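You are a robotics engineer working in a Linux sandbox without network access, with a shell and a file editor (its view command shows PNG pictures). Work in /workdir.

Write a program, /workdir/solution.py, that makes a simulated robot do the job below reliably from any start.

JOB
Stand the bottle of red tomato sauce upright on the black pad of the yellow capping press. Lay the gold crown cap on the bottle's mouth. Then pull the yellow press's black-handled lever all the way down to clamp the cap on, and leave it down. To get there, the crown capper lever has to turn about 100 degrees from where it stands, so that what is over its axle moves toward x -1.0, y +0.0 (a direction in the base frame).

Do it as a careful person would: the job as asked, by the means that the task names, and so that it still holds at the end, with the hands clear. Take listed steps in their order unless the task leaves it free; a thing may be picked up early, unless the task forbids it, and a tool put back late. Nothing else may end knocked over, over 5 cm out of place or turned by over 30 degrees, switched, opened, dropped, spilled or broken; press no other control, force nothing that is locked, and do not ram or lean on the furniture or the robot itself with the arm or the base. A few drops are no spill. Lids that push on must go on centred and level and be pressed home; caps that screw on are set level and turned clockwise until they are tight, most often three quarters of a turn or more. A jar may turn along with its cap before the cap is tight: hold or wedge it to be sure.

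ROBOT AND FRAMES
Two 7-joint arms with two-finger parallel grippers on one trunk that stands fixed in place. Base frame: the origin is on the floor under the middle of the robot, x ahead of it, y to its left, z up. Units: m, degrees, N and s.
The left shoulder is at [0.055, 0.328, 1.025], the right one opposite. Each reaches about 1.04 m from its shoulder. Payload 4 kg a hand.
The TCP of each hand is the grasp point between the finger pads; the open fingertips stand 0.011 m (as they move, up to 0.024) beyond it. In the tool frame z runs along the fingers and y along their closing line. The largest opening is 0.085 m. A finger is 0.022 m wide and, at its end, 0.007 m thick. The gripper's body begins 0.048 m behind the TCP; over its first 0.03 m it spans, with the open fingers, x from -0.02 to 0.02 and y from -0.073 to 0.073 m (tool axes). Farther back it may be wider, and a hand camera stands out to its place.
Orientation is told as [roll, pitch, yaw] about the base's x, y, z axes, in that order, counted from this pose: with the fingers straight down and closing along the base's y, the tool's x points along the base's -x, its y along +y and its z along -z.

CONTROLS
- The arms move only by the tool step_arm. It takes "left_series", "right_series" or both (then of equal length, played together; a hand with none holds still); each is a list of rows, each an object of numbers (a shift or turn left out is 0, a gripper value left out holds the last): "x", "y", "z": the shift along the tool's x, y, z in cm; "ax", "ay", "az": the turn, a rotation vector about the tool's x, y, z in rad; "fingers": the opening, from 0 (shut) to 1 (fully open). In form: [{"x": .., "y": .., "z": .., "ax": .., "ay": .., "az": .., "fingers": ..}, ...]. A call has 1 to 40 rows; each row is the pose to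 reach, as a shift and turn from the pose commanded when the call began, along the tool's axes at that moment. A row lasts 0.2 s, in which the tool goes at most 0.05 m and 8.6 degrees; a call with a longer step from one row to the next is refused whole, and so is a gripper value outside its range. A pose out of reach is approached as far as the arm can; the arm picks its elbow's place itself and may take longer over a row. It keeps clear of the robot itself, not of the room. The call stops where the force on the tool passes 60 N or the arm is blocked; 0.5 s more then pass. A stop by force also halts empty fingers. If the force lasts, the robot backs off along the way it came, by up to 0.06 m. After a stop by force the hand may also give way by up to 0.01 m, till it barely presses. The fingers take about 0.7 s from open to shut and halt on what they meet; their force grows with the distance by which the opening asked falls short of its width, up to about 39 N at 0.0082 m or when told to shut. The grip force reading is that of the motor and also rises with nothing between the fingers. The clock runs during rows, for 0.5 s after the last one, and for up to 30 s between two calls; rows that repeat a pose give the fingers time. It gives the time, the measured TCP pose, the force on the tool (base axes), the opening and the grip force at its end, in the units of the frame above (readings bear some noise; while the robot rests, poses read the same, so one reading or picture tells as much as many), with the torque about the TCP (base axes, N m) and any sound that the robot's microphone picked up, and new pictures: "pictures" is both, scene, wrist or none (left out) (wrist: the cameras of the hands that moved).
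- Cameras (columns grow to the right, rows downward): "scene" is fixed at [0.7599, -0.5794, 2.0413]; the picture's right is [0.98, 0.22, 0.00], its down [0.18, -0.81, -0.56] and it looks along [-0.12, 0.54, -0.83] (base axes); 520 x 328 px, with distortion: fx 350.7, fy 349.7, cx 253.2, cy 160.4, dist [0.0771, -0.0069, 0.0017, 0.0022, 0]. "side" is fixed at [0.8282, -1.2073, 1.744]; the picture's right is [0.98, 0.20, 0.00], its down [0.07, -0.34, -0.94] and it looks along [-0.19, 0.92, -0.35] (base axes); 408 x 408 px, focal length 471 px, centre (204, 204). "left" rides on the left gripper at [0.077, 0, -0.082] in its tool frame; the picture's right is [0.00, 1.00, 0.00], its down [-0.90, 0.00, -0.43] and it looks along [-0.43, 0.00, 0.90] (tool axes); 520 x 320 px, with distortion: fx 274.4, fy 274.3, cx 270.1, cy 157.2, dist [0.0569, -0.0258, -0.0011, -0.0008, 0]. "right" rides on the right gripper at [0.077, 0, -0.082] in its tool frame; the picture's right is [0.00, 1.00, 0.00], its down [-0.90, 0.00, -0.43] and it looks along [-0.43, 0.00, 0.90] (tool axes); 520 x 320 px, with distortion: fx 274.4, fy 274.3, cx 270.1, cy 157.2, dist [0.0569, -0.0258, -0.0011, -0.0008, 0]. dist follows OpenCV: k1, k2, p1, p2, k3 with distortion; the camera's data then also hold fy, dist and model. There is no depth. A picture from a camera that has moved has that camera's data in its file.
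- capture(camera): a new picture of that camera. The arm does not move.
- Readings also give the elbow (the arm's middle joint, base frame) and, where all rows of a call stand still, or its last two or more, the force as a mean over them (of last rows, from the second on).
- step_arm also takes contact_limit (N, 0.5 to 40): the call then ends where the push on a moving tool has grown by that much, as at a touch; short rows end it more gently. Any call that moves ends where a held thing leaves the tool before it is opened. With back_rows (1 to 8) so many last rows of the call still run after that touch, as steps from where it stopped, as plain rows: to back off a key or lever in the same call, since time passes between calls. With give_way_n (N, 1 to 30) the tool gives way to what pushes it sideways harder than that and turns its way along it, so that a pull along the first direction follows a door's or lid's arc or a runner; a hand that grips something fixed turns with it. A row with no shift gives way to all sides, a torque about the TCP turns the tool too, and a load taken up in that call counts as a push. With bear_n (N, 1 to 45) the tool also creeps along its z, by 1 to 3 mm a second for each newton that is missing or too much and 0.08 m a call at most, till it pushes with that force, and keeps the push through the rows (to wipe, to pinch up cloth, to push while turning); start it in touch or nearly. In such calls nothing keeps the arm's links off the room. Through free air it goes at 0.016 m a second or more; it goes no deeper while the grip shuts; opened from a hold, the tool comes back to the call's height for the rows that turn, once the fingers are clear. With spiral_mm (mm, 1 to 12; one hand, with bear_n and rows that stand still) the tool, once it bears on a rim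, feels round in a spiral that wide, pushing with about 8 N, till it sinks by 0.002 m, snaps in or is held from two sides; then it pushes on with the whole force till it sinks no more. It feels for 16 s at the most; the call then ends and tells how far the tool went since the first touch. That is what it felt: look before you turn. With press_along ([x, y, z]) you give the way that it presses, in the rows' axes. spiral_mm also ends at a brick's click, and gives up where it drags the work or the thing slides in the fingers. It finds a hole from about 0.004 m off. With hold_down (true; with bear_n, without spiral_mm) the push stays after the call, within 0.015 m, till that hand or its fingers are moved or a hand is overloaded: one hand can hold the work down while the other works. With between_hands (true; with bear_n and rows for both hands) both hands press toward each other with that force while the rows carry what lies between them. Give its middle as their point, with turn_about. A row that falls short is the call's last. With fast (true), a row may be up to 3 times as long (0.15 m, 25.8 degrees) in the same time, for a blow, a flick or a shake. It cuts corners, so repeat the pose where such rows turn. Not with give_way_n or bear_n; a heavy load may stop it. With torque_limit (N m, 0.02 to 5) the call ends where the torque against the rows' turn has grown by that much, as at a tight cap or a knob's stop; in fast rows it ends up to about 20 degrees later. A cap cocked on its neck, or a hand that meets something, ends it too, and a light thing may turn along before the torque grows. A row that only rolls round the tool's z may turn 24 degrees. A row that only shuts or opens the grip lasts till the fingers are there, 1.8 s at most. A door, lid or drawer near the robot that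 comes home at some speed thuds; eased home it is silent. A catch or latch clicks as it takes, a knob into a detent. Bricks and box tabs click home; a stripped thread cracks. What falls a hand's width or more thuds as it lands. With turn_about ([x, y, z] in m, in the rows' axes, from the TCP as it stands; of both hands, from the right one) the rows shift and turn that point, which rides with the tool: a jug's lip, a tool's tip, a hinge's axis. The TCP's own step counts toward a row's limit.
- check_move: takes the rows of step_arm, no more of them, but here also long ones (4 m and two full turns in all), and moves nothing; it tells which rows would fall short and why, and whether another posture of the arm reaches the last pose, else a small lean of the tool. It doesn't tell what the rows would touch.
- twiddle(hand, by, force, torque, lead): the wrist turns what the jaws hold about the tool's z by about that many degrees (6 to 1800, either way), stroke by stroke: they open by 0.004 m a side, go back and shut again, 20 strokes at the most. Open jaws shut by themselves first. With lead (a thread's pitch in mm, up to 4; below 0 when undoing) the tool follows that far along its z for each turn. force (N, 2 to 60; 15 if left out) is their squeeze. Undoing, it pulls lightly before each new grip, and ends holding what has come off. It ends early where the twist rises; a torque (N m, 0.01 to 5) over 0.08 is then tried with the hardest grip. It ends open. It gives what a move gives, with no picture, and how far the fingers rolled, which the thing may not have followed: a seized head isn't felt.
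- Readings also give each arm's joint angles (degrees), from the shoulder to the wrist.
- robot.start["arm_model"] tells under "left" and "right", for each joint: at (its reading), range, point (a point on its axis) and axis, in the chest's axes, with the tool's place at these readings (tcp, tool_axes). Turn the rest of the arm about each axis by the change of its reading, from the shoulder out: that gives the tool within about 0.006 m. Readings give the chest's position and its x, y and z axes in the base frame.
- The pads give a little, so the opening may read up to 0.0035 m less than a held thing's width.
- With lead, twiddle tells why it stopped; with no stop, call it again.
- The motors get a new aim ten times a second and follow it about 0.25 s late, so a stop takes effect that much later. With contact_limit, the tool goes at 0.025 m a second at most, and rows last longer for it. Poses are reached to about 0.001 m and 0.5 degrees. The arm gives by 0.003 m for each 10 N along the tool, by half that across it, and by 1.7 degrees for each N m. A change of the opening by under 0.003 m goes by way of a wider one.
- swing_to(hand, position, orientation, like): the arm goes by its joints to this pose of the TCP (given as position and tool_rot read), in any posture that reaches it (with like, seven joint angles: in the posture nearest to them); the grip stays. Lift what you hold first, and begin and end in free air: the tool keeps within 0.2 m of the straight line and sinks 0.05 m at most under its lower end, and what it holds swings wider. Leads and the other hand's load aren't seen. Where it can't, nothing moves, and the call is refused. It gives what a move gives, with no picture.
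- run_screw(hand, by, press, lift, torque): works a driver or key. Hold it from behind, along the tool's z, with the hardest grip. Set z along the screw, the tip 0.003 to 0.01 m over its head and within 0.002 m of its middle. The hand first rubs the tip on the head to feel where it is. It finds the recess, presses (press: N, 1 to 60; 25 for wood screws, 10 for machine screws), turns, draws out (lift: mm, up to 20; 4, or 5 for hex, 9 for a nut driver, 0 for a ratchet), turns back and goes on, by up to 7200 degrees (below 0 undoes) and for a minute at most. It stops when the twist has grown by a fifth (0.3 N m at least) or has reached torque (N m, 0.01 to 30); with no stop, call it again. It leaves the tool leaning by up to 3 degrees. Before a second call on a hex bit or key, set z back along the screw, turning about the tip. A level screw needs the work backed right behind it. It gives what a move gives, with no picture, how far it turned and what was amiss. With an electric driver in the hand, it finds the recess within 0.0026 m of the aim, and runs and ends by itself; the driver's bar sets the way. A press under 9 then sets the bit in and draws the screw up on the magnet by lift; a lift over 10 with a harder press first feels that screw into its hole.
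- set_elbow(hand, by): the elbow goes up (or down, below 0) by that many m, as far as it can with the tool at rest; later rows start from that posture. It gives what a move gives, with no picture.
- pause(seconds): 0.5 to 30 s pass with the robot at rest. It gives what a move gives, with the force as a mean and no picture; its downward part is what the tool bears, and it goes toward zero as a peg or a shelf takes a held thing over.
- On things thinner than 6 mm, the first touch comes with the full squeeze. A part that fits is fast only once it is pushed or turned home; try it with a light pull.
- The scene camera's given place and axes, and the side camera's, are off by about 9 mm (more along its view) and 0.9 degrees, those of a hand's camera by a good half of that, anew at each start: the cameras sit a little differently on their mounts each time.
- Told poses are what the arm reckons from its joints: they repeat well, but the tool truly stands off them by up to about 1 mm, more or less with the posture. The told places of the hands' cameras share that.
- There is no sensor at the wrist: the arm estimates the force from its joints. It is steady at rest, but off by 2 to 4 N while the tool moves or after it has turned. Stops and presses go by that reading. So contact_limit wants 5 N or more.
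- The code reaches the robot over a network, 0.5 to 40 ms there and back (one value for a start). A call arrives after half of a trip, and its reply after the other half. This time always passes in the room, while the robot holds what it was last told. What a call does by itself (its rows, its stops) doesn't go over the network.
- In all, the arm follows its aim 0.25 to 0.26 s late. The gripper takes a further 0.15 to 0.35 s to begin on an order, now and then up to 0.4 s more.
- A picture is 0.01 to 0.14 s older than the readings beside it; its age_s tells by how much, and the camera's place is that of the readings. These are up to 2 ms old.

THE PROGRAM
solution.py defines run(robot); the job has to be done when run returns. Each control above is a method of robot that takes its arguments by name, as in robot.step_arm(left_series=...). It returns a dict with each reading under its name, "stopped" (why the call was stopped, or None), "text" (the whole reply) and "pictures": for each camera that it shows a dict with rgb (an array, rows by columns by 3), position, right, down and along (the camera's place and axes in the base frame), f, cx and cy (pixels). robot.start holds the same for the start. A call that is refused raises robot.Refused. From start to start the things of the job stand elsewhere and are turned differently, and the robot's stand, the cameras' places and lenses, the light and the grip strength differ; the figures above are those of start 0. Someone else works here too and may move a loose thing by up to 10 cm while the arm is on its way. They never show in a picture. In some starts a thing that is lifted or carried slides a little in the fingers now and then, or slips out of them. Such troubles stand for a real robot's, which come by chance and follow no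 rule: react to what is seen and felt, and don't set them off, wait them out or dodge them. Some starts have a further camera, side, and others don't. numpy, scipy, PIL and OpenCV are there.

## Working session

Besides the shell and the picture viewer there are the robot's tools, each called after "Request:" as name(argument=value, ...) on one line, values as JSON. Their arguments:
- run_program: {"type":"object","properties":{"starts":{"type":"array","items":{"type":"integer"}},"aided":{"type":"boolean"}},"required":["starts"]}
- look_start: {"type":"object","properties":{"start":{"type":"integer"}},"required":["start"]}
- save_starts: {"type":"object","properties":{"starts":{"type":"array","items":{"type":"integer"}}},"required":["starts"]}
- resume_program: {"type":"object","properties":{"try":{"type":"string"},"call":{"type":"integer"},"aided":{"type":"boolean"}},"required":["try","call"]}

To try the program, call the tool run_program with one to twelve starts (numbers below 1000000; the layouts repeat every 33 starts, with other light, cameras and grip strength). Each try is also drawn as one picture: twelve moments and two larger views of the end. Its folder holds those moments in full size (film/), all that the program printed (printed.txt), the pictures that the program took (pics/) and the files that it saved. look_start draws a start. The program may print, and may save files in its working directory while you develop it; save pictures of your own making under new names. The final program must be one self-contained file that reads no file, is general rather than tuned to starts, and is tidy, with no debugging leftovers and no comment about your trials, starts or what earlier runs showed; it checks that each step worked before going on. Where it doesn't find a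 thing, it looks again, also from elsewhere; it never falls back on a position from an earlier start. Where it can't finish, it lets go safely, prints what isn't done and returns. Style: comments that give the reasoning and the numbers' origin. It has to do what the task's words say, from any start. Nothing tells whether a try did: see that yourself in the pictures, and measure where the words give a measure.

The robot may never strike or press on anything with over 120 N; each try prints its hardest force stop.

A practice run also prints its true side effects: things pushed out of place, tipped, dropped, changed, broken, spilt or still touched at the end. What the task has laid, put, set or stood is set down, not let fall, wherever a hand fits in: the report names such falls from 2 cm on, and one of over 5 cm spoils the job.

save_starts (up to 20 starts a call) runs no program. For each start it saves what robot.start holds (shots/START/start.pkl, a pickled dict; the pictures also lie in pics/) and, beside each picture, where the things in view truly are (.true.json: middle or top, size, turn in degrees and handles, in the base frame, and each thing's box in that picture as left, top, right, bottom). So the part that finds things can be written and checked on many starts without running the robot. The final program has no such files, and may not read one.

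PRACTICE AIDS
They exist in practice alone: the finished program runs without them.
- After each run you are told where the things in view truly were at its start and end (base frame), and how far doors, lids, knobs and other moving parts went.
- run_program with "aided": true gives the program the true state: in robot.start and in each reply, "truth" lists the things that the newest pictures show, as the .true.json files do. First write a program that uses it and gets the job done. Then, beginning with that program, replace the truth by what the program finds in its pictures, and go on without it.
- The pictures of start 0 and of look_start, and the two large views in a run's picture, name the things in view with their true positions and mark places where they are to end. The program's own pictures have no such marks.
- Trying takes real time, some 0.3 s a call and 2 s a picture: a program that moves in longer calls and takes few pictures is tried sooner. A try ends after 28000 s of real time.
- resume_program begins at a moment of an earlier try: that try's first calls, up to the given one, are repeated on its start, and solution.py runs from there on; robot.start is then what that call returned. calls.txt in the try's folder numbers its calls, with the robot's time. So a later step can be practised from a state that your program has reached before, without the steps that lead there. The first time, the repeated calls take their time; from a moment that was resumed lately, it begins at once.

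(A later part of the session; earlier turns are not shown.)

View /workdir/runs/063_start3013/film.png

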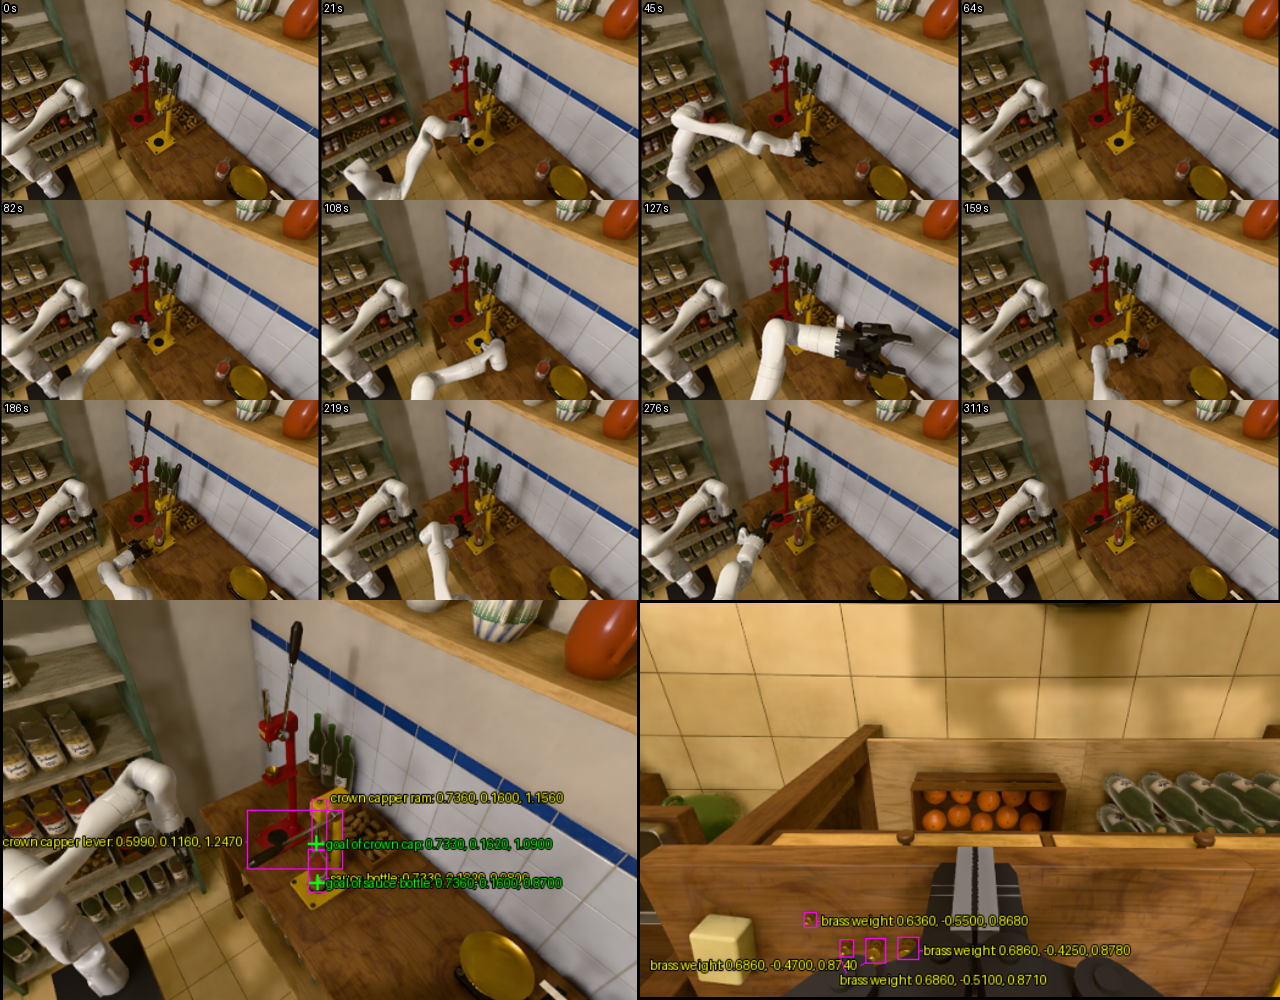

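Request:
run_program(starts=[3015,3016,3017,3018,3019,3020,3021,3022,3023,3024,3025,3026])

```text
start 3015: the program ran to its end; ended at 248 s after 153 calls; force stops 0; side effects: none; picture: runs/064_start3015/film.png
truly, at the start (base frame, m): sauce bottle middle [0.859, -0.227, 0.97], turned -155.0 degrees; capper bottle stand top [0.846, -0.054, 0.87], turned -135.0 degrees; crown cap middle [0.876, 0.059, 0.863], turned 44.0 degrees; first sauce bottle mouth top [0.859, -0.227, 1.08], turned -155.0 degrees; crown capper lever middle [0.852, -0.123, 1.407], turned to 0.0 degrees (shut 0.0, open 105.0); brass weight middle [0.436, -0.393, 0.883], turned -135.0 degrees; brass weight middle [0.485, -0.344, 0.891], turned -135.0 degrees; brass weight middle [0.397, -0.432, 0.878], turned -135.0 degrees; brass weight middle [0.365, -0.464, 0.874], turned -135.0 degrees; brass weight middle [0.337, -0.492, 0.871], turned -135.0 degrees; brass weight middle [0.273, -0.485, 0.868], turned -135.0 degrees; left balance pan middle [0.616, -0.566, 0.966], slid to 0.0 (shut 0.0, open 0.02); soap block middle [0.223, -0.591, 0.879], turned -55.0 degrees; bottling bench label drawer middle [0.404, -0.46, 0.752], slid to 0.0 (shut 0.0, open 0.234); balance beam middle [0.528, -0.655, 0.934], turned to 0.0 degrees (shut 0.0, open 8.0); right balance pan middle [0.439, -0.743, 0.966], slid to 0.0 (shut 0.0, open 0.02)
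truly, at the end (base frame, m): sauce bottle middle [0.845, -0.053, 0.98], turned -155.0 degrees; capper bottle stand top [0.846, -0.054, 0.87], turned -135.0 degrees; crown cap middle [6.505, 47.871, -99.997], turned 39.0 degrees; first sauce bottle mouth top [0.845, -0.053, 1.09], turned -155.0 degrees; crown capper lever middle [0.718, 0.012, 1.247], turned to 103.2 degrees (shut 0.0, open 105.0); brass weight middle [0.436, -0.393, 0.883], turned -135.0 degrees; brass weight middle [0.485, -0.344, 0.891], turned -135.0 degrees; brass weight middle [0.397, -0.432, 0.878], turned -135.0 degrees; brass weight middle [0.365, -0.464, 0.874], turned -135.0 degrees; brass weight middle [0.337, -0.492, 0.871], turned -135.0 degrees; brass weight middle [0.273, -0.485, 0.868], turned -135.0 degrees; left balance pan middle [0.616, -0.566, 0.966], slid to 0.0 (shut 0.0, open 0.02); soap block middle [0.223, -0.591, 0.879], turned -55.0 degrees; bottling bench label drawer middle [0.404, -0.46, 0.752], slid to 0.0 (shut 0.0, open 0.234); balance beam middle [0.528, -0.655, 0.934], turned to 0.0 degrees (shut 0.0, open 8.0); right balance pan middle [0.439, -0.743, 0.966], slid to 0.0 (shut 0.0, open 0.02)
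truly, parts that move: crown capper lever turns from 0 (shut) to 105 (open) degrees: 0 at the start, 0 to 103.3 on the way, 103.2 at the end; left balance pan slides from 0 (shut) to 20 (open) mm: 0 at the start, 0 to 0 on the way, 0 at the end; bottling bench label drawer slides from 0 (shut) to 234 (open) mm: 0 at the start, 0 to 0 on the way, 0 at the end; balance beam turns from 0 (shut) to 8 (open) degrees: 0 at the start, 0 to 0 on the way, 0 at the end; right balance pan slides from 0 (shut) to 20 (open) mm: 0 at the start, 0 to 0 on the way, 0 at the end; crown capper ram slides from 0 (shut) to 88 (open) mm: 0 at the start, 0 to 86.5 on the way, 86.5 at the end; bottle corker ram slides from 0 (shut) to 100 (open) mm: 0 at the start, 0 to 0 on the way, 0 at the end; bottle corker lever turns from 0 (shut) to 105 (open) degrees: 0 at the start, 0 to 0 on the way, 0 at the end

start 3016: the program ran to its end; ended at 317 s after 178 calls; force stops 0; side effects: none; picture: runs/064_start3016/film.png
truly, at the start (base frame, m): sauce bottle middle [0.67, -0.047, 0.97], turned -6.0 degrees; capper bottle stand top [0.846, -0.054, 0.87], turned -135.0 degrees; crown cap middle [0.964, 0.222, 0.863], turned 115.0 degrees; first sauce bottle mouth top [0.67, -0.047, 1.08], turned -6.0 degrees; crown capper lever middle [0.852, -0.123, 1.407], turned to 0.0 degrees (shut 0.0, open 105.0); brass weight middle [0.436, -0.393, 0.883], turned -135.0 degrees; brass weight middle [0.485, -0.344, 0.891], turned -135.0 degrees; brass weight middle [0.397, -0.432, 0.878], turned -135.0 degrees; brass weight middle [0.365, -0.464, 0.874], turned -135.0 degrees; brass weight middle [0.337, -0.492, 0.871], turned -135.0 degrees; brass weight middle [0.273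, -0.485, 0.868], turned -135.0 degrees; left balance pan middle [0.616, -0.566, 0.966], slid to 0.0 (shut 0.0, open 0.02); soap block middle [0.223, -0.591, 0.879], turned -55.0 degrees; bottling bench label drawer middle [0.404, -0.46, 0.752], slid to 0.0 (shut 0.0, open 0.234); balance beam middle [0.528, -0.655, 0.934], turned to 0.0 degrees (shut 0.0, open 8.0); right balance pan middle [0.439, -0.743, 0.966], slid to 0.0 (shut 0.0, open 0.02)
truly, at the end (base frame, m): sauce bottle middle [0.844, -0.052, 0.98], turned -20.0 degrees; capper bottle stand top [0.846, -0.054, 0.87], turned -135.0 degrees; crown cap middle [6.505, 47.871, -99.997], turned 90.0 degrees; first sauce bottle mouth top [0.844, -0.052, 1.09], turned -20.0 degrees; crown capper lever middle [0.718, 0.012, 1.247], turned to 103.2 degrees (shut 0.0, open 105.0); brass weight middle [0.436, -0.393, 0.883], turned -135.0 degrees; brass weight middle [0.485, -0.344, 0.891], turned -135.0 degrees; brass weight middle [0.397, -0.432, 0.878], turned -135.0 degrees; brass weight middle [0.365, -0.464, 0.874], turned -135.0 degrees; brass weight middle [0.337, -0.492, 0.871], turned -135.0 degrees; brass weight middle [0.273, -0.485, 0.868], turned -135.0 degrees; left balance pan middle [0.616, -0.566, 0.966], slid to 0.0 (shut 0.0, open 0.02); soap block middle [0.223, -0.591, 0.879], turned -55.0 degrees; bottling bench label drawer middle [0.404, -0.46, 0.752], slid to 0.0 (shut 0.0, open 0.234); balance beam middle [0.528, -0.655, 0.934], turned to 0.0 degrees (shut 0.0, open 8.0); right balance pan middle [0.439, -0.743, 0.966], slid to 0.0 (shut 0.0, open 0.02)
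truly, parts that move: crown capper lever turns from 0 (shut) to 105 (open) degrees: 0 at the start, 0 to 103.3 on the way, 103.2 at the end; left balance pan slides from 0 (shut) to 20 (open) mm: 0 at the start, 0 to 0 on the way, 0 at the end; bottling bench label drawer slides from 0 (shut) to 234 (open) mm: 0 at the start, 0 to 0 on the way, 0 at the end; balance beam turns from 0 (shut) to 8 (open) degrees: 0 at the start, 0 to 0 on the way, 0 at the end; right balance pan slides from 0 (shut) to 20 (open) mm: 0 at the start, 0 to 0 on the way, 0 at the end; crown capper ram slides from 0 (shut) to 88 (open) mm: 0 at the start, 0 to 86.5 on the way, 86.5 at the end; bottle corker ram slides from 0 (shut) to 100 (open) mm: 0 at the start, 0 to 0 on the way, 0 at the end; bottle corker lever turns from 0 (shut) to 105 (open) degrees: 0 at the start, 0 to 0 on the way, 0 at the end

start 3017: the program ran to its end; ended at 360 s after 204 calls; force stops 0; side effects: none; picture: runs/064_start3017/film.png
truly, at the start (base frame, m): sauce bottle middle [0.742, -0.242, 0.97], turned 129.0 degrees; capper bottle stand top [0.846, -0.054, 0.87], turned -135.0 degrees; crown cap middle [0.965, 0.274, 0.863], turned 174.0 degrees; first sauce bottle mouth top [0.742, -0.242, 1.08], turned 129.0 degrees; crown capper lever middle [0.852, -0.123, 1.407], turned to 0.0 degrees (shut 0.0, open 105.0); brass weight middle [0.436, -0.393, 0.883], turned -135.0 degrees; brass weight middle [0.485, -0.344, 0.891], turned -135.0 degrees; brass weight middle [0.397, -0.432, 0.878], turned -135.0 degrees; brass weight middle [0.365, -0.464, 0.874], turned -135.0 degrees; brass weight middle [0.337, -0.492, 0.871], turned -135.0 degrees; brass weight middle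 [0.273, -0.485, 0.868], turned -135.0 degrees; left balance pan middle [0.616, -0.566, 0.966], slid to 0.0 (shut 0.0, open 0.02); soap block middle [0.223, -0.591, 0.879], turned -55.0 degrees; bottling bench label drawer middle [0.404, -0.46, 0.752], slid to 0.0 (shut 0.0, open 0.234); balance beam middle [0.528, -0.655, 0.934], turned to 0.0 degrees (shut 0.0, open 8.0); right balance pan middle [0.439, -0.743, 0.966], slid to 0.0 (shut 0.0, open 0.02)
truly, at the end (base frame, m): sauce bottle middle [0.847, -0.054, 0.98], turned 140.0 degrees; capper bottle stand top [0.846, -0.054, 0.87], turned -135.0 degrees; crown cap middle [6.505, 47.871, -99.997], turned 169.0 degrees; first sauce bottle mouth top [0.847, -0.054, 1.09], turned 140.0 degrees; crown capper lever middle [0.718, 0.012, 1.247], turned to 103.2 degrees (shut 0.0, open 105.0); brass weight middle [0.436, -0.393, 0.883], turned -135.0 degrees; brass weight middle [0.485, -0.344, 0.891], turned -135.0 degrees; brass weight middle [0.397, -0.432, 0.878], turned -135.0 degrees; brass weight middle [0.365, -0.464, 0.874], turned -135.0 degrees; brass weight middle [0.337, -0.492, 0.871], turned -135.0 degrees; brass weight middle [0.273, -0.485, 0.868], turned -135.0 degrees; left balance pan middle [0.616, -0.566, 0.966], slid to 0.0 (shut 0.0, open 0.02); soap block middle [0.223, -0.591, 0.879], turned -55.0 degrees; bottling bench label drawer middle [0.404, -0.46, 0.752], slid to 0.0 (shut 0.0, open 0.234); balance beam middle [0.528, -0.655, 0.934], turned to 0.0 degrees (shut 0.0, open 8.0); right balance pan middle [0.439, -0.743, 0.966], slid to 0.0 (shut 0.0, open 0.02)
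truly, parts that move: crown capper lever turns from 0 (shut) to 105 (open) degrees: 0 at the start, 0 to 103.3 on the way, 103.2 at the end; left balance pan slides from 0 (shut) to 20 (open) mm: 0 at the start, 0 to 0 on the way, 0 at the end; bottling bench label drawer slides from 0 (shut) to 234 (open) mm: 0 at the start, 0 to 0 on the way, 0 at the end; balance beam turns from 0 (shut) to 8 (open) degrees: 0 at the start, 0 to 0 on the way, 0 at the end; right balance pan slides from 0 (shut) to 20 (open) mm: 0 at the start, 0 to 0 on the way, 0 at the end; crown capper ram slides from 0 (shut) to 88 (open) mm: 0 at the start, 0 to 86.5 on the way, 86.5 at the end; bottle corker ram slides from 0 (shut) to 100 (open) mm: 0 at the start, 0 to 0 on the way, 0 at the end; bottling bench cap drawer slides from 0 (shut) to 234 (open) mm: 0 at the start, 0 to 0 on the way, 0 at the end

start 3018: the program ran to its end; ended at 279 s after 170 calls; force stops 0; side effects: none; picture: runs/064_start3018/film.png
truly, at the start (base frame, m): sauce bottle middle [0.766, -0.149, 0.97], turned -84.0 degrees; capper bottle stand top [0.846, -0.054, 0.87], turned -135.0 degrees; crown cap middle [0.791, 0.025, 0.863], turned 162.0 degrees; first sauce bottle mouth top [0.766, -0.149, 1.08], turned -84.0 degrees; crown capper lever middle [0.852, -0.123, 1.407], turned to 0.0 degrees (shut 0.0, open 105.0); brass weight middle [0.436, -0.393, 0.883], turned -135.0 degrees; brass weight middle [0.485, -0.344, 0.891], turned -135.0 degrees; brass weight middle [0.397, -0.432, 0.878], turned -135.0 degrees; brass weight middle [0.365, -0.464, 0.874], turned -135.0 degrees; brass weight middle [0.337, -0.492, 0.871], turned -135.0 degrees; brass weight middle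 [0.273, -0.485, 0.868], turned -135.0 degrees; left balance pan middle [0.616, -0.566, 0.966], slid to 0.0 (shut 0.0, open 0.02); soap block middle [0.223, -0.591, 0.879], turned -55.0 degrees; bottling bench label drawer middle [0.404, -0.46, 0.752], slid to 0.0 (shut 0.0, open 0.234); balance beam middle [0.528, -0.655, 0.934], turned to 0.0 degrees (shut 0.0, open 8.0); right balance pan middle [0.439, -0.743, 0.966], slid to 0.0 (shut 0.0, open 0.02)
truly, at the end (base frame, m): sauce bottle middle [0.845, -0.052, 0.98], turned -69.0 degrees; capper bottle stand top [0.846, -0.054, 0.87], turned -135.0 degrees; crown cap middle [6.505, 47.871, -99.997], turned 169.0 degrees; first sauce bottle mouth top [0.845, -0.052, 1.09], turned -69.0 degrees; crown capper lever middle [0.718, 0.012, 1.247], turned to 103.2 degrees (shut 0.0, open 105.0); brass weight middle [0.436, -0.393, 0.883], turned -135.0 degrees; brass weight middle [0.485, -0.344, 0.891], turned -135.0 degrees; brass weight middle [0.397, -0.432, 0.878], turned -135.0 degrees; brass weight middle [0.365, -0.464, 0.874], turned -135.0 degrees; brass weight middle [0.337, -0.492, 0.871], turned -135.0 degrees; brass weight middle [0.273, -0.485, 0.868], turned -135.0 degrees; left balance pan middle [0.616, -0.566, 0.966], slid to 0.0 (shut 0.0, open 0.02); soap block middle [0.223, -0.591, 0.879], turned -55.0 degrees; bottling bench label drawer middle [0.404, -0.46, 0.752], slid to 0.0 (shut 0.0, open 0.234); balance beam middle [0.528, -0.655, 0.934], turned to 0.0 degrees (shut 0.0, open 8.0); right balance pan middle [0.439, -0.743, 0.966], slid to 0.0 (shut 0.0, open 0.02)
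truly, parts that move: crown capper lever turns from 0 (shut) to 105 (open) degrees: 0 at the start, 0 to 103.3 on the way, 103.2 at the end; left balance pan slides from 0 (shut) to 20 (open) mm: 0 at the start, 0 to 0 on the way, 0 at the end; bottling bench label drawer slides from 0 (shut) to 234 (open) mm: 0 at the start, 0 to 0 on the way, 0 at the end; balance beam turns from 0 (shut) to 8 (open) degrees: 0 at the start, 0 to 0 on the way, 0 at the end; right balance pan slides from 0 (shut) to 20 (open) mm: 0 at the start, 0 to 0 on the way, 0 at the end; crown capper ram slides from 0 (shut) to 88 (open) mm: 0 at the start, 0 to 86.5 on the way, 86.5 at the end; bottle corker ram slides from 0 (shut) to 100 (open) mm: 0 at the start, 0 to 0 on the way, 0 at the end; bottling bench cap drawer slides from 0 (shut) to 234 (open) mm: 0 at the start, 0 to 0 on the way, 0 at the end

start 3019: the program ran to its end; ended at 229 s after 153 calls; force stops 0; side effects: none; picture: runs/064_start3019/film.png
truly, at the start (base frame, m): sauce bottle middle [0.429, -0.718, 0.97], turned 3.0 degrees; capper bottle stand top [0.61, -0.636, 0.87], turned 180.0 degrees; crown cap middle [0.553, -0.511, 0.863], turned 92.0 degrees; first sauce bottle mouth top [0.429, -0.718, 1.08], turned 3.0 degrees; crown capper lever middle [0.566, -0.69, 1.407], turned to 0.0 degrees (shut 0.0, open 105.0); brass weight middle [0.15, -0.586, 0.891], turned 180.0 degrees; left balance pan middle [0.085, -0.836, 0.966], slid to 0.0 (shut 0.0, open 0.02); brass weight middle [0.08, -0.586, 0.883], turned -180.0 degrees; brass weight middle [0.025, -0.586, 0.878], turned 180.0 degrees; balance beam middle [-0.04, -0.837, 0.934], turned to 0.0 degrees (shut 0.0, open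 8.0); right balance pan middle [-0.165, -0.836, 0.966], slid to 0.0 (shut 0.0, open 0.02); bottling bench label drawer middle [0.01, -0.611, 0.752], slid to 0.0 (shut 0.0, open 0.234)
truly, at the end (base frame, m): sauce bottle middle [0.611, -0.637, 0.98], turned 2.0 degrees; crown cap middle [38.5, 29.25, -99.997], turned 98.0 degrees; first sauce bottle mouth top [0.611, -0.637, 1.09], turned 2.0 degrees; crown capper lever middle [0.566, -0.499, 1.247], turned to 103.2 degrees (shut 0.0, open 105.0); left balance pan middle [0.085, -0.836, 0.966], slid to 0.0 (shut 0.0, open 0.02); brass weight middle [0.15, -0.586, 0.891], turned 180.0 degrees; brass weight middle [0.08, -0.586, 0.883], turned -180.0 degrees; balance beam middle [-0.04, -0.837, 0.934], turned to 0.0 degrees (shut 0.0, open 8.0); right balance pan middle [-0.165, -0.836, 0.966], slid to 0.0 (shut 0.0, open 0.02); bottling bench label drawer middle [0.01, -0.611, 0.752], slid to 0.0 (shut 0.0, open 0.234); crown capper ram middle [0.61, -0.636, 1.156], slid to 0.0865 (shut 0.0, open 0.088)
truly, parts that move: crown capper lever turns from 0 (shut) to 105 (open) degrees: 0 at the start, 0 to 103.3 on the way, 103.2 at the end; left balance pan slides from 0 (shut) to 20 (open) mm: 0 at the start, 0 to 0 on the way, 0 at the end; balance beam turns from 0 (shut) to 8 (open) degrees: 0 at the start, 0 to 0 on the way, 0 at the end; right balance pan slides from 0 (shut) to 20 (open) mm: 0 at the start, 0 to 0 on the way, 0 at the end; bottling bench label drawer slides from 0 (shut) to 234 (open) mm: 0 at the start, 0 to 0 on the way, 0 at the end; crown capper ram slides from 0 (shut) to 88 (open) mm: 0 at the start, 0 to 86.5 on the way, 86.5 at the end; bottle corker ram slides from 0 (shut)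 to 100 (open) mm: 0 at the start, 0 to 0 on the way, 0 at the end; bottling bench cap drawer slides from 0 (shut) to 234 (open) mm: 0 at the start, 0 to 0 on the way, 0 at the end

start 3020: the program ran to its end; ended at 259 s after 167 calls; force stops 0; side effects: none; picture: runs/064_start3020/film.png
truly, at the start (base frame, m): sauce bottle middle [0.709, 0.151, 0.97], turned 110.0 degrees; capper bottle stand top [0.686, 0.56, 0.87], turned -90.0 degrees; crown cap middle [0.553, 0.632, 0.863], turned -97.0 degrees; first sauce bottle mouth top [0.709, 0.151, 1.08], turned 110.0 degrees; crown capper lever middle [0.74, 0.516, 1.407], turned to 0.0 degrees (shut 0.0, open 105.0); soap block middle [0.626, -0.26, 0.879], turned -10.0 degrees; crown capper ram middle [0.686, 0.56, 1.243], slid to 0.0 (shut 0.0, open 0.088); brass weight middle [0.636, 0.1, 0.891], turned -90.0 degrees; brass weight middle [0.636, -0.11, 0.871], turned -90.0 degrees
truly, at the end (base frame, m): sauce bottle middle [0.686, 0.56, 0.98], turned 155.0 degrees; capper bottle stand top [0.686, 0.56, 0.87], turned -90.0 degrees; crown cap middle [-29.2, 38.45, -99.997], turned -87.0 degrees; first sauce bottle mouth top [0.686, 0.56, 1.09], turned 155.0 degrees; crown capper lever middle [0.549, 0.516, 1.247], turned to 103.2 degrees (shut 0.0, open 105.0); soap block middle [0.626, -0.26, 0.879], turned -10.0 degrees; crown capper ram middle [0.686, 0.56, 1.156], slid to 0.0865 (shut 0.0, open 0.088); brass weight middle [0.636, 0.1, 0.891], turned -90.0 degrees
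truly, parts that move: crown capper lever turns from 0 (shut) to 105 (open) degrees: 0 at the start, 0 to 103.3 on the way, 103.2 at the end; crown capper ram slides from 0 (shut) to 88 (open) mm: 0 at the start, 0 to 86.5 on the way, 86.5 at the end; bottle corker ram slides from 0 (shut) to 100 (open) mm: 0 at the start, 0 to 0 on the way, 0 at the end; bottling bench cap drawer slides from 0 (shut) to 234 (open) mm: 0 at the start, 0 to 0 on the way, 0 at the end; bottle corker lever turns from 0 (shut) to 105 (open) degrees: 0 at the start, 0 to 0 on the way, 0 at the end; left balance pan slides from 0 (shut) to 20 (open) mm: 0 at the start, 0 to 0 on the way, 0 at the end; wine tap turns from 0 (shut) to 90 (open) degrees: 0 at the start, 0 to 0 on the way, 0 at the end; bottling bench label drawer slides from 0 (shut) to 234 (open) mm: 0 at the start, 0 to 0 on the way, 0 at the end

start 3021: the program ran to its end; ended at 252 s after 163 calls; force stops 0; side effects: none; picture: runs/064_start3021/film.png
truly, at the start (base frame, m): sauce bottle middle [0.65, -0.222, 0.97], turned 127.0 degrees; capper bottle stand top [0.736, -0.04, 0.87], turned -90.0 degrees; crown cap middle [0.701, 0.133, 0.863], turned 15.0 degrees; first sauce bottle mouth top [0.65, -0.222, 1.08], turned 127.0 degrees; crown capper lever middle [0.79, -0.084, 1.407], turned to 0.0 degrees (shut 0.0, open 105.0); brass weight middle [0.686, -0.5, 0.891], turned -90.0 degrees
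truly, at the end (base frame, m): sauce bottle middle [0.736, -0.04, 0.98], turned 124.0 degrees; capper bottle stand top [0.736, -0.04, 0.87], turned -90.0 degrees; crown cap middle [-29.15, 37.85, -99.997], turned -51.0 degrees; first sauce bottle mouth top [0.736, -0.04, 1.09], turned 124.0 degrees; crown capper lever middle [0.599, -0.084, 1.247], turned to 103.2 degrees (shut 0.0, open 105.0); crown capper ram middle [0.736, -0.04, 1.156], slid to 0.0865 (shut 0.0, open 0.088)
truly, parts that move: crown capper lever turns from 0 (shut) to 105 (open) degrees: 0 at the start, 0 to 103.3 on the way, 103.2 at the end; crown capper ram slides from 0 (shut) to 88 (open) mm: 0 at the start, 0 to 86.5 on the way, 86.5 at the end; bottle corker ram slides from 0 (shut) to 100 (open) mm: 0 at the start, 0 to 0 on the way, 0 at the end; bottling bench cap drawer slides from 0 (shut) to 234 (open) mm: 0 at the start, 0 to 0 on the way, 0 at the end; bottle corker lever turns from 0 (shut) to 105 (open) degrees: 0 at the start, 0 to 0 on the way, 0 at the end; bottling bench cork drawer slides from 0 (shut) to 234 (open) mm: 0 at the start, 0 to 0 on the way, 0 at the end; left balance pan slides from 0 (shut) to 20 (open) mm: 0 at the start, 0 to 0 on the way, 0 at the end

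start 3022: the program ran to its end; ended at 335 s after 194 calls; force stops 0; side effects: none; picture: runs/064_start3022/film.png
truly, at the start (base frame, m): sauce bottle middle [0.604, -0.355, 0.97], turned -51.0 degrees; capper bottle stand top [0.81, -0.089, 0.87], turned -135.0 degrees; crown cap middle [0.711, -0.049, 0.863], turned 58.0 degrees; first sauce bottle mouth top [0.604, -0.355, 1.08], turned -51.0 degrees; crown capper lever middle [0.817, -0.158, 1.407], turned to 0.0 degrees (shut 0.0, open 105.0); brass weight middle [0.45, -0.379, 0.891], turned -135.0 degrees; brass weight middle [0.4, -0.429, 0.883], turned -135.0 degrees; brass weight middle [0.361, -0.467, 0.878], turned -135.0 degrees; brass weight middle [0.33, -0.499, 0.874], turned -135.0 degrees; brass weight middle [0.301, -0.528, 0.871], turned -135.0 degrees; left balance pan middle [0.581, -0.602, 0.966], slid to 0.0 (shut 0.0, open 0.02); bottling bench label drawer middle [0.369, -0.496, 0.752], slid to 0.0 (shut 0.0, open 0.234); balance beam middle [0.493, -0.691, 0.934], turned to 0.0 degrees (shut 0.0, open 8.0); soap block middle [0.188, -0.626, 0.879], turned -55.0 degrees
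truly, at the end (base frame, m): sauce bottle middle [0.811, -0.089, 0.98], turned -21.0 degrees; capper bottle stand top [0.81, -0.089, 0.87], turned -135.0 degrees; crown cap middle [6.47, 47.836, -99.997], turned 53.0 degrees; first sauce bottle mouth top [0.811, -0.089, 1.09], turned -21.0 degrees; crown capper lever middle [0.683, -0.024, 1.247], turned to 103.2 degrees (shut 0.0, open 105.0); brass weight middle [0.45, -0.379, 0.891], turned -135.0 degrees; brass weight middle [0.4, -0.429, 0.883], turned -135.0 degrees; brass weight middle [0.361, -0.467, 0.878], turned -135.0 degrees; brass weight middle [0.33, -0.499, 0.874], turned -135.0 degrees; brass weight middle [0.301, -0.528, 0.871], turned -135.0 degrees; left balance pan middle [0.581, -0.602, 0.966], slid to 0.0 (shut 0.0, open 0.02); bottling bench label drawer middle [0.369, -0.496, 0.752], slid to 0.0 (shut 0.0, open 0.234); balance beam middle [0.493, -0.691, 0.934], turned to 0.0 degrees (shut 0.0, open 8.0); soap block middle [0.188, -0.626, 0.879], turned -55.0 degrees
truly, parts that move: crown capper lever turns from 0 (shut) to 105 (open) degrees: 0 at the start, 0 to 103.3 on the way, 103.2 at the end; left balance pan slides from 0 (shut) to 20 (open) mm: 0 at the start, 0 to 0 on the way, 0 at the end; bottling bench label drawer slides from 0 (shut) to 234 (open) mm: 0 at the start, 0 to 0 on the way, 0 at the end; balance beam turns from 0 (shut) to 8 (open) degrees: 0 at the start, 0 to 0 on the way, 0 at the end; crown capper ram slides from 0 (shut) to 88 (open) mm: 0 at the start, 0 to 86.5 on the way, 86.5 at the end; bottle corker ram slides from 0 (shut) to 100 (open) mm: 0 at the start, 0 to 0 on the way, 0 at the end; bottling bench cap drawer slides from 0 (shut) to 234 (open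) mm: 0 at the start, 0 to 0 on the way, 0 at the end; right balance pan slides from 0 (shut) to 20 (open) mm: 0 at the start, 0 to 0 on the way, 0 at the end

start 3023: the program ran to its end; ended at 216 s after 134 calls; force stops 0; side effects: none; picture: runs/064_start3023/film.png
truly, at the start (base frame, m): sauce bottle middle [0.661, 0.313, 0.97], turned -50.0 degrees; capper bottle stand top [0.686, 0.56, 0.87], turned -90.0 degrees; crown cap middle [0.659, 0.7, 0.863], turned -86.0 degrees; first sauce bottle mouth top [0.661, 0.313, 1.08], turned -50.0 degrees; crown capper lever middle [0.74, 0.516, 1.407], turned to 0.0 degrees (shut 0.0, open 105.0); soap block middle [0.626, -0.26, 0.879], turned -10.0 degrees; crown capper ram middle [0.686, 0.56, 1.243], slid to 0.0 (shut 0.0, open 0.088); wine tap middle [0.679, -0.6, 1.118], turned to 0.0 degrees (shut 0.0, open 90.0); brass weight middle [0.636, 0.1, 0.891], turned -90.0 degrees
truly, at the end (base frame, m): sauce bottle middle [0.687, 0.56, 0.98], turned -36.0 degrees; capper bottle stand top [0.686, 0.56, 0.87], turned -90.0 degrees; crown cap middle [-29.2, 38.45, -99.997], turned -86.0 degrees; first sauce bottle mouth top [0.687, 0.56, 1.09], turned -36.0 degrees; crown capper lever middle [0.549, 0.516, 1.247], turned to 103.2 degrees (shut 0.0, open 105.0); soap block middle [0.626, -0.26, 0.879], turned -10.0 degrees; crown capper ram middle [0.686, 0.56, 1.156], slid to 0.0865 (shut 0.0, open 0.088); wine tap middle [0.679, -0.6, 1.118], turned to 0.0 degrees (shut 0.0, open 90.0); brass weight middle [0.636, 0.1, 0.891], turned -90.0 degrees
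truly, parts that move: crown capper lever turns from 0 (shut) to 105 (open) degrees: 0 at the start, 0 to 103.3 on the way, 103.2 at the end; crown capper ram slides from 0 (shut) to 88 (open) mm: 0 at the start, 0 to 86.5 on the way, 86.5 at the end; wine tap turns from 0 (shut) to 90 (open) degrees: 0 at the start, 0 to 0 on the way, 0 at the end; bottle corker ram slides from 0 (shut) to 100 (open) mm: 0 at the start, 0 to 0 on the way, 0 at the end; bottling bench cap drawer slides from 0 (shut) to 234 (open) mm: 0 at the start, 0 to 0 on the way, 0 at the end; bottle corker lever turns from 0 (shut) to 105 (open) degrees: 0 at the start, 0 to 0 on the way, 0 at the end; bottling bench cork drawer slides from 0 (shut) to 234 (open) mm: 0 at the start, 0 to 0 on the way, 0 at the end; left balance pan slides from 0 (shut) to 20 (open) mm: 0 at the start, 0 to 0 on the way, 0 at the end

start 3024: the program ran to its end; ended at 381 s after 236 calls; force stops 0; side effects: none; picture: runs/064_start3024/film.png
truly, at the start (base frame, m): sauce bottle middle [0.762, -0.198, 0.97], turned 5.0 degrees; capper bottle stand top [0.81, -0.089, 0.87], turned -135.0 degrees; crown cap middle [0.9, 0.176, 0.863], turned 68.0 degrees; first sauce bottle mouth top [0.762, -0.198, 1.08], turned 5.0 degrees; crown capper lever middle [0.817, -0.158, 1.407], turned to 0.0 degrees (shut 0.0, open 105.0); brass weight middle [0.45, -0.379, 0.891], turned -135.0 degrees; brass weight middle [0.4, -0.429, 0.883], turned -135.0 degrees; brass weight middle [0.361, -0.467, 0.878], turned -135.0 degrees; brass weight middle [0.33, -0.499, 0.874], turned -135.0 degrees; brass weight middle [0.301, -0.528, 0.871], turned -135.0 degrees; left balance pan middle [0.581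, -0.602, 0.966], slid to 0.0 (shut 0.0, open 0.02); bottling bench label drawer middle [0.369, -0.496, 0.752], slid to 0.0 (shut 0.0, open 0.234); balance beam middle [0.493, -0.691, 0.934], turned to 0.0 degrees (shut 0.0, open 8.0); soap block middle [0.188, -0.626, 0.879], turned -55.0 degrees
truly, at the end (base frame, m): sauce bottle middle [0.813, -0.09, 0.98], turned 20.0 degrees; capper bottle stand top [0.81, -0.089, 0.87], turned -135.0 degrees; crown cap middle [6.47, 47.836, -99.997], turned 58.0 degrees; first sauce bottle mouth top [0.813, -0.09, 1.09], turned 20.0 degrees; crown capper lever middle [0.683, -0.024, 1.247], turned to 103.2 degrees (shut 0.0, open 105.0); brass weight middle [0.45, -0.379, 0.891], turned -135.0 degrees; brass weight middle [0.4, -0.429, 0.883], turned -135.0 degrees; brass weight middle [0.361, -0.467, 0.878], turned -135.0 degrees; brass weight middle [0.33, -0.499, 0.874], turned -135.0 degrees; brass weight middle [0.301, -0.528, 0.871], turned -135.0 degrees; left balance pan middle [0.581, -0.602, 0.966], slid to 0.0 (shut 0.0, open 0.02); bottling bench label drawer middle [0.369, -0.496, 0.752], slid to 0.0 (shut 0.0, open 0.234); balance beam middle [0.493, -0.691, 0.934], turned to 0.0 degrees (shut 0.0, open 8.0); soap block middle [0.188, -0.626, 0.879], turned -55.0 degrees
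truly, parts that move: crown capper lever turns from 0 (shut) to 105 (open) degrees: 0 at the start, 0 to 103.3 on the way, 103.2 at the end; left balance pan slides from 0 (shut) to 20 (open) mm: 0 at the start, 0 to 0 on the way, 0 at the end; bottling bench label drawer slides from 0 (shut) to 234 (open) mm: 0 at the start, 0 to 0 on the way, 0 at the end; balance beam turns from 0 (shut) to 8 (open) degrees: 0 at the start, 0 to 0 on the way, 0 at the end; crown capper ram slides from 0 (shut) to 88 (open) mm: 0 at the start, 0 to 86.5 on the way, 86.5 at the end; bottle corker ram slides from 0 (shut) to 100 (open) mm: 0 at the start, 0 to 0 on the way, 0 at the end; bottling bench cap drawer slides from 0 (shut) to 234 (open) mm: 0 at the start, 0 to 0 on the way, 0 at the end; bottling bench cork drawer slides from 0 (shut) to 234 (open) mm: 0 at the start, 0 to 0 on the way, 0 at the end

start 3025: the program ran to its end; ended at 374 s after 234 calls; force stops 0; side effects: none; picture: runs/064_start3025/film.png
truly, at the start (base frame, m): sauce bottle middle [0.632, -0.193, 0.97], turned 99.0 degrees; capper bottle stand top [0.736, 0.16, 0.87], turned -90.0 degrees; crown cap middle [0.934, 0.392, 0.863], turned 179.0 degrees; first sauce bottle mouth top [0.632, -0.193, 1.08], turned 99.0 degrees; crown capper lever middle [0.79, 0.116, 1.407], turned to 0.0 degrees (shut 0.0, open 105.0); brass weight middle [0.686, -0.3, 0.891], turned -90.0 degrees; brass weight middle [0.686, -0.37, 0.883], turned -90.0 degrees; brass weight middle [0.686, -0.425, 0.878], turned -90.0 degrees; crown capper ram middle [0.736, 0.16, 1.243], slid to 0.0 (shut 0.0, open 0.088); brass weight middle [0.686, -0.47, 0.874], turned -90.0 degrees; brass weight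 middle [0.686, -0.51, 0.871], turned -90.0 degrees
truly, at the end (base frame, m): sauce bottle middle [0.738, 0.157, 0.98], turned 97.0 degrees; capper bottle stand top [0.736, 0.16, 0.87], turned -90.0 degrees; crown cap middle [-29.15, 38.05, -99.997], turned 156.0 degrees; first sauce bottle mouth top [0.738, 0.157, 1.09], turned 97.0 degrees; crown capper lever middle [0.599, 0.116, 1.247], turned to 103.2 degrees (shut 0.0, open 105.0); brass weight middle [0.686, -0.3, 0.891], turned -90.0 degrees; brass weight middle [0.686, -0.37, 0.883], turned -90.0 degrees; crown capper ram middle [0.736, 0.16, 1.156], slid to 0.0865 (shut 0.0, open 0.088); brass weight middle [0.686, -0.425, 0.878], turned -90.0 degrees; brass weight middle [0.686, -0.47, 0.874], turned -90.0 degrees; brass weight middle [0.636, -0.55, 0.868], turned -90.0 degrees; brass weight middle [0.686, -0.51, 0.871], turned -90.0 degrees
truly, parts that move: crown capper lever turns from 0 (shut) to 105 (open) degrees: 0 at the start, 0 to 103.3 on the way, 103.2 at the end; crown capper ram slides from 0 (shut) to 88 (open) mm: 0 at the start, 0 to 86.5 on the way, 86.5 at the end; bottle corker ram slides from 0 (shut) to 100 (open) mm: 0 at the start, 0 to 0 on the way, 0 at the end; bottle corker lever turns from 0 (shut) to 105 (open) degrees: 0 at the start, 0 to 0 on the way, 0 at the end; bottling bench cap drawer slides from 0 (shut) to 234 (open) mm: 0 at the start, 0 to 0 on the way, 0 at the end; bottling bench cork drawer slides from 0 (shut) to 234 (open) mm: 0 at the start, 0 to 0 on the way, 0 at the end; bottling bench label drawer slides from 0 (shut) to 234 (open) mm: 0 at the start, 0 to 0 on the way, 0 at the end; left balance pan slides from 0 (shut) to 20 (open) mm: 0 at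 the start, 0 to 0 on the way, 0 at the end

start 3026: the program ran to its end; ended at 253 s after 153 calls; force stops 0; side effects: none; picture: runs/064_start3026/film.png
truly, at the start (base frame, m): sauce bottle middle [0.957, 0.06, 0.97], turned 176.0 degrees; capper bottle stand top [0.686, 0.31, 0.87], turned -90.0 degrees; crown cap middle [0.618, 0.664, 0.863], turned 175.0 degrees; first sauce bottle mouth top [0.957, 0.06, 1.08], turned 176.0 degrees; crown capper lever middle [0.74, 0.266, 1.407], turned to 0.0 degrees (shut 0.0, open 105.0); crown capper ram middle [0.686, 0.31, 1.243], slid to 0.0 (shut 0.0, open 0.088); brass weight middle [0.586, -0.4, 0.868], turned -90.0 degrees; brass weight middle [0.636, -0.32, 0.874], turned -90.0 degrees; brass weight middle [0.636, -0.36, 0.871], turned -90.0 degrees; brass weight middle [0.636, -0.275, 0.878], turned -90.0 degrees; brass weight middle [0.636, -0.22, 0.883], turned -90.0 degrees; soap block middle [0.626, -0.51, 0.879], turned -10.0 degrees; brass weight middle [0.636, -0.15, 0.891], turned -90.0 degrees
truly, at the end (base frame, m): sauce bottle middle [0.686, 0.309, 0.98], turned -124.0 degrees; crown cap middle [-29.2, 38.2, -99.997], turned 152.0 degrees; first sauce bottle mouth top [0.686, 0.309, 1.09], turned -124.0 degrees; crown capper lever middle [0.549, 0.266, 1.247], turned to 103.2 degrees (shut 0.0, open 105.0); crown capper ram middle [0.686, 0.31, 1.156], slid to 0.0865 (shut 0.0, open 0.088); brass weight middle [0.586, -0.4, 0.868], turned -90.0 degrees; brass weight middle [0.636, -0.32, 0.874], turned -90.0 degrees; brass weight middle [0.636, -0.36, 0.871], turned -90.0 degrees; brass weight middle [0.636, -0.275, 0.878], turned -90.0 degrees; brass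 weight middle [0.636, -0.22, 0.883], turned -90.0 degrees; soap block middle [0.626, -0.51, 0.879], turned -10.0 degrees; brass weight middle [0.636, -0.15, 0.891], turned -90.0 degrees
truly, parts that move: crown capper lever turns from 0 (shut) to 105 (open) degrees: 0 at the start, 0 to 103.3 on the way, 103.2 at the end; crown capper ram slides from 0 (shut) to 88 (open) mm: 0 at the start, 0 to 86.5 on the way, 86.5 at the end; bottle corker ram slides from 0 (shut) to 100 (open) mm: 0 at the start, 0 to 0 on the way, 0 at the end; bottle corker lever turns from 0 (shut) to 105 (open) degrees: 0 at the start, 0 to 0 on the way, 0 at the end; bottling bench cap drawer slides from 0 (shut) to 234 (open) mm: 0 at the start, 0 to 0 on the way, 0 at the end; left balance pan slides from 0 (shut) to 20 (open) mm: 0 at the start, 0 to 0 on the way, 0 at the end
```

```bash
cd /workdir; cmp solution.py dev/old/clean_v11.py && echo same_as_v11; for d in runs/064_start*; do echo "$d: $(wc -c < $d/printed.txt) bytes: $(head -c 300 $d/printed.txt)"; done; ls runs | tail -3
```

```text
same_as_v11
runs/064_start3015: 0 bytes: 
runs/064_start3016: 0 bytes: 
runs/064_start3017: 0 bytes: 
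runs/064_start3018: 0 bytes: 
runs/064_start3019: 0 bytes: 
runs/064_start3020: 0 bytes: 
runs/064_start3021: 0 bytes: 
runs/064_start3022: 0 bytes: 
runs/064_start3023: 0 bytes: 
runs/064_start3024: 0 bytes: 
runs/064_start3025: 0 bytes: 
runs/064_start3026: 0 bytes: 
064_start3024
064_start3025
064_start3026
```

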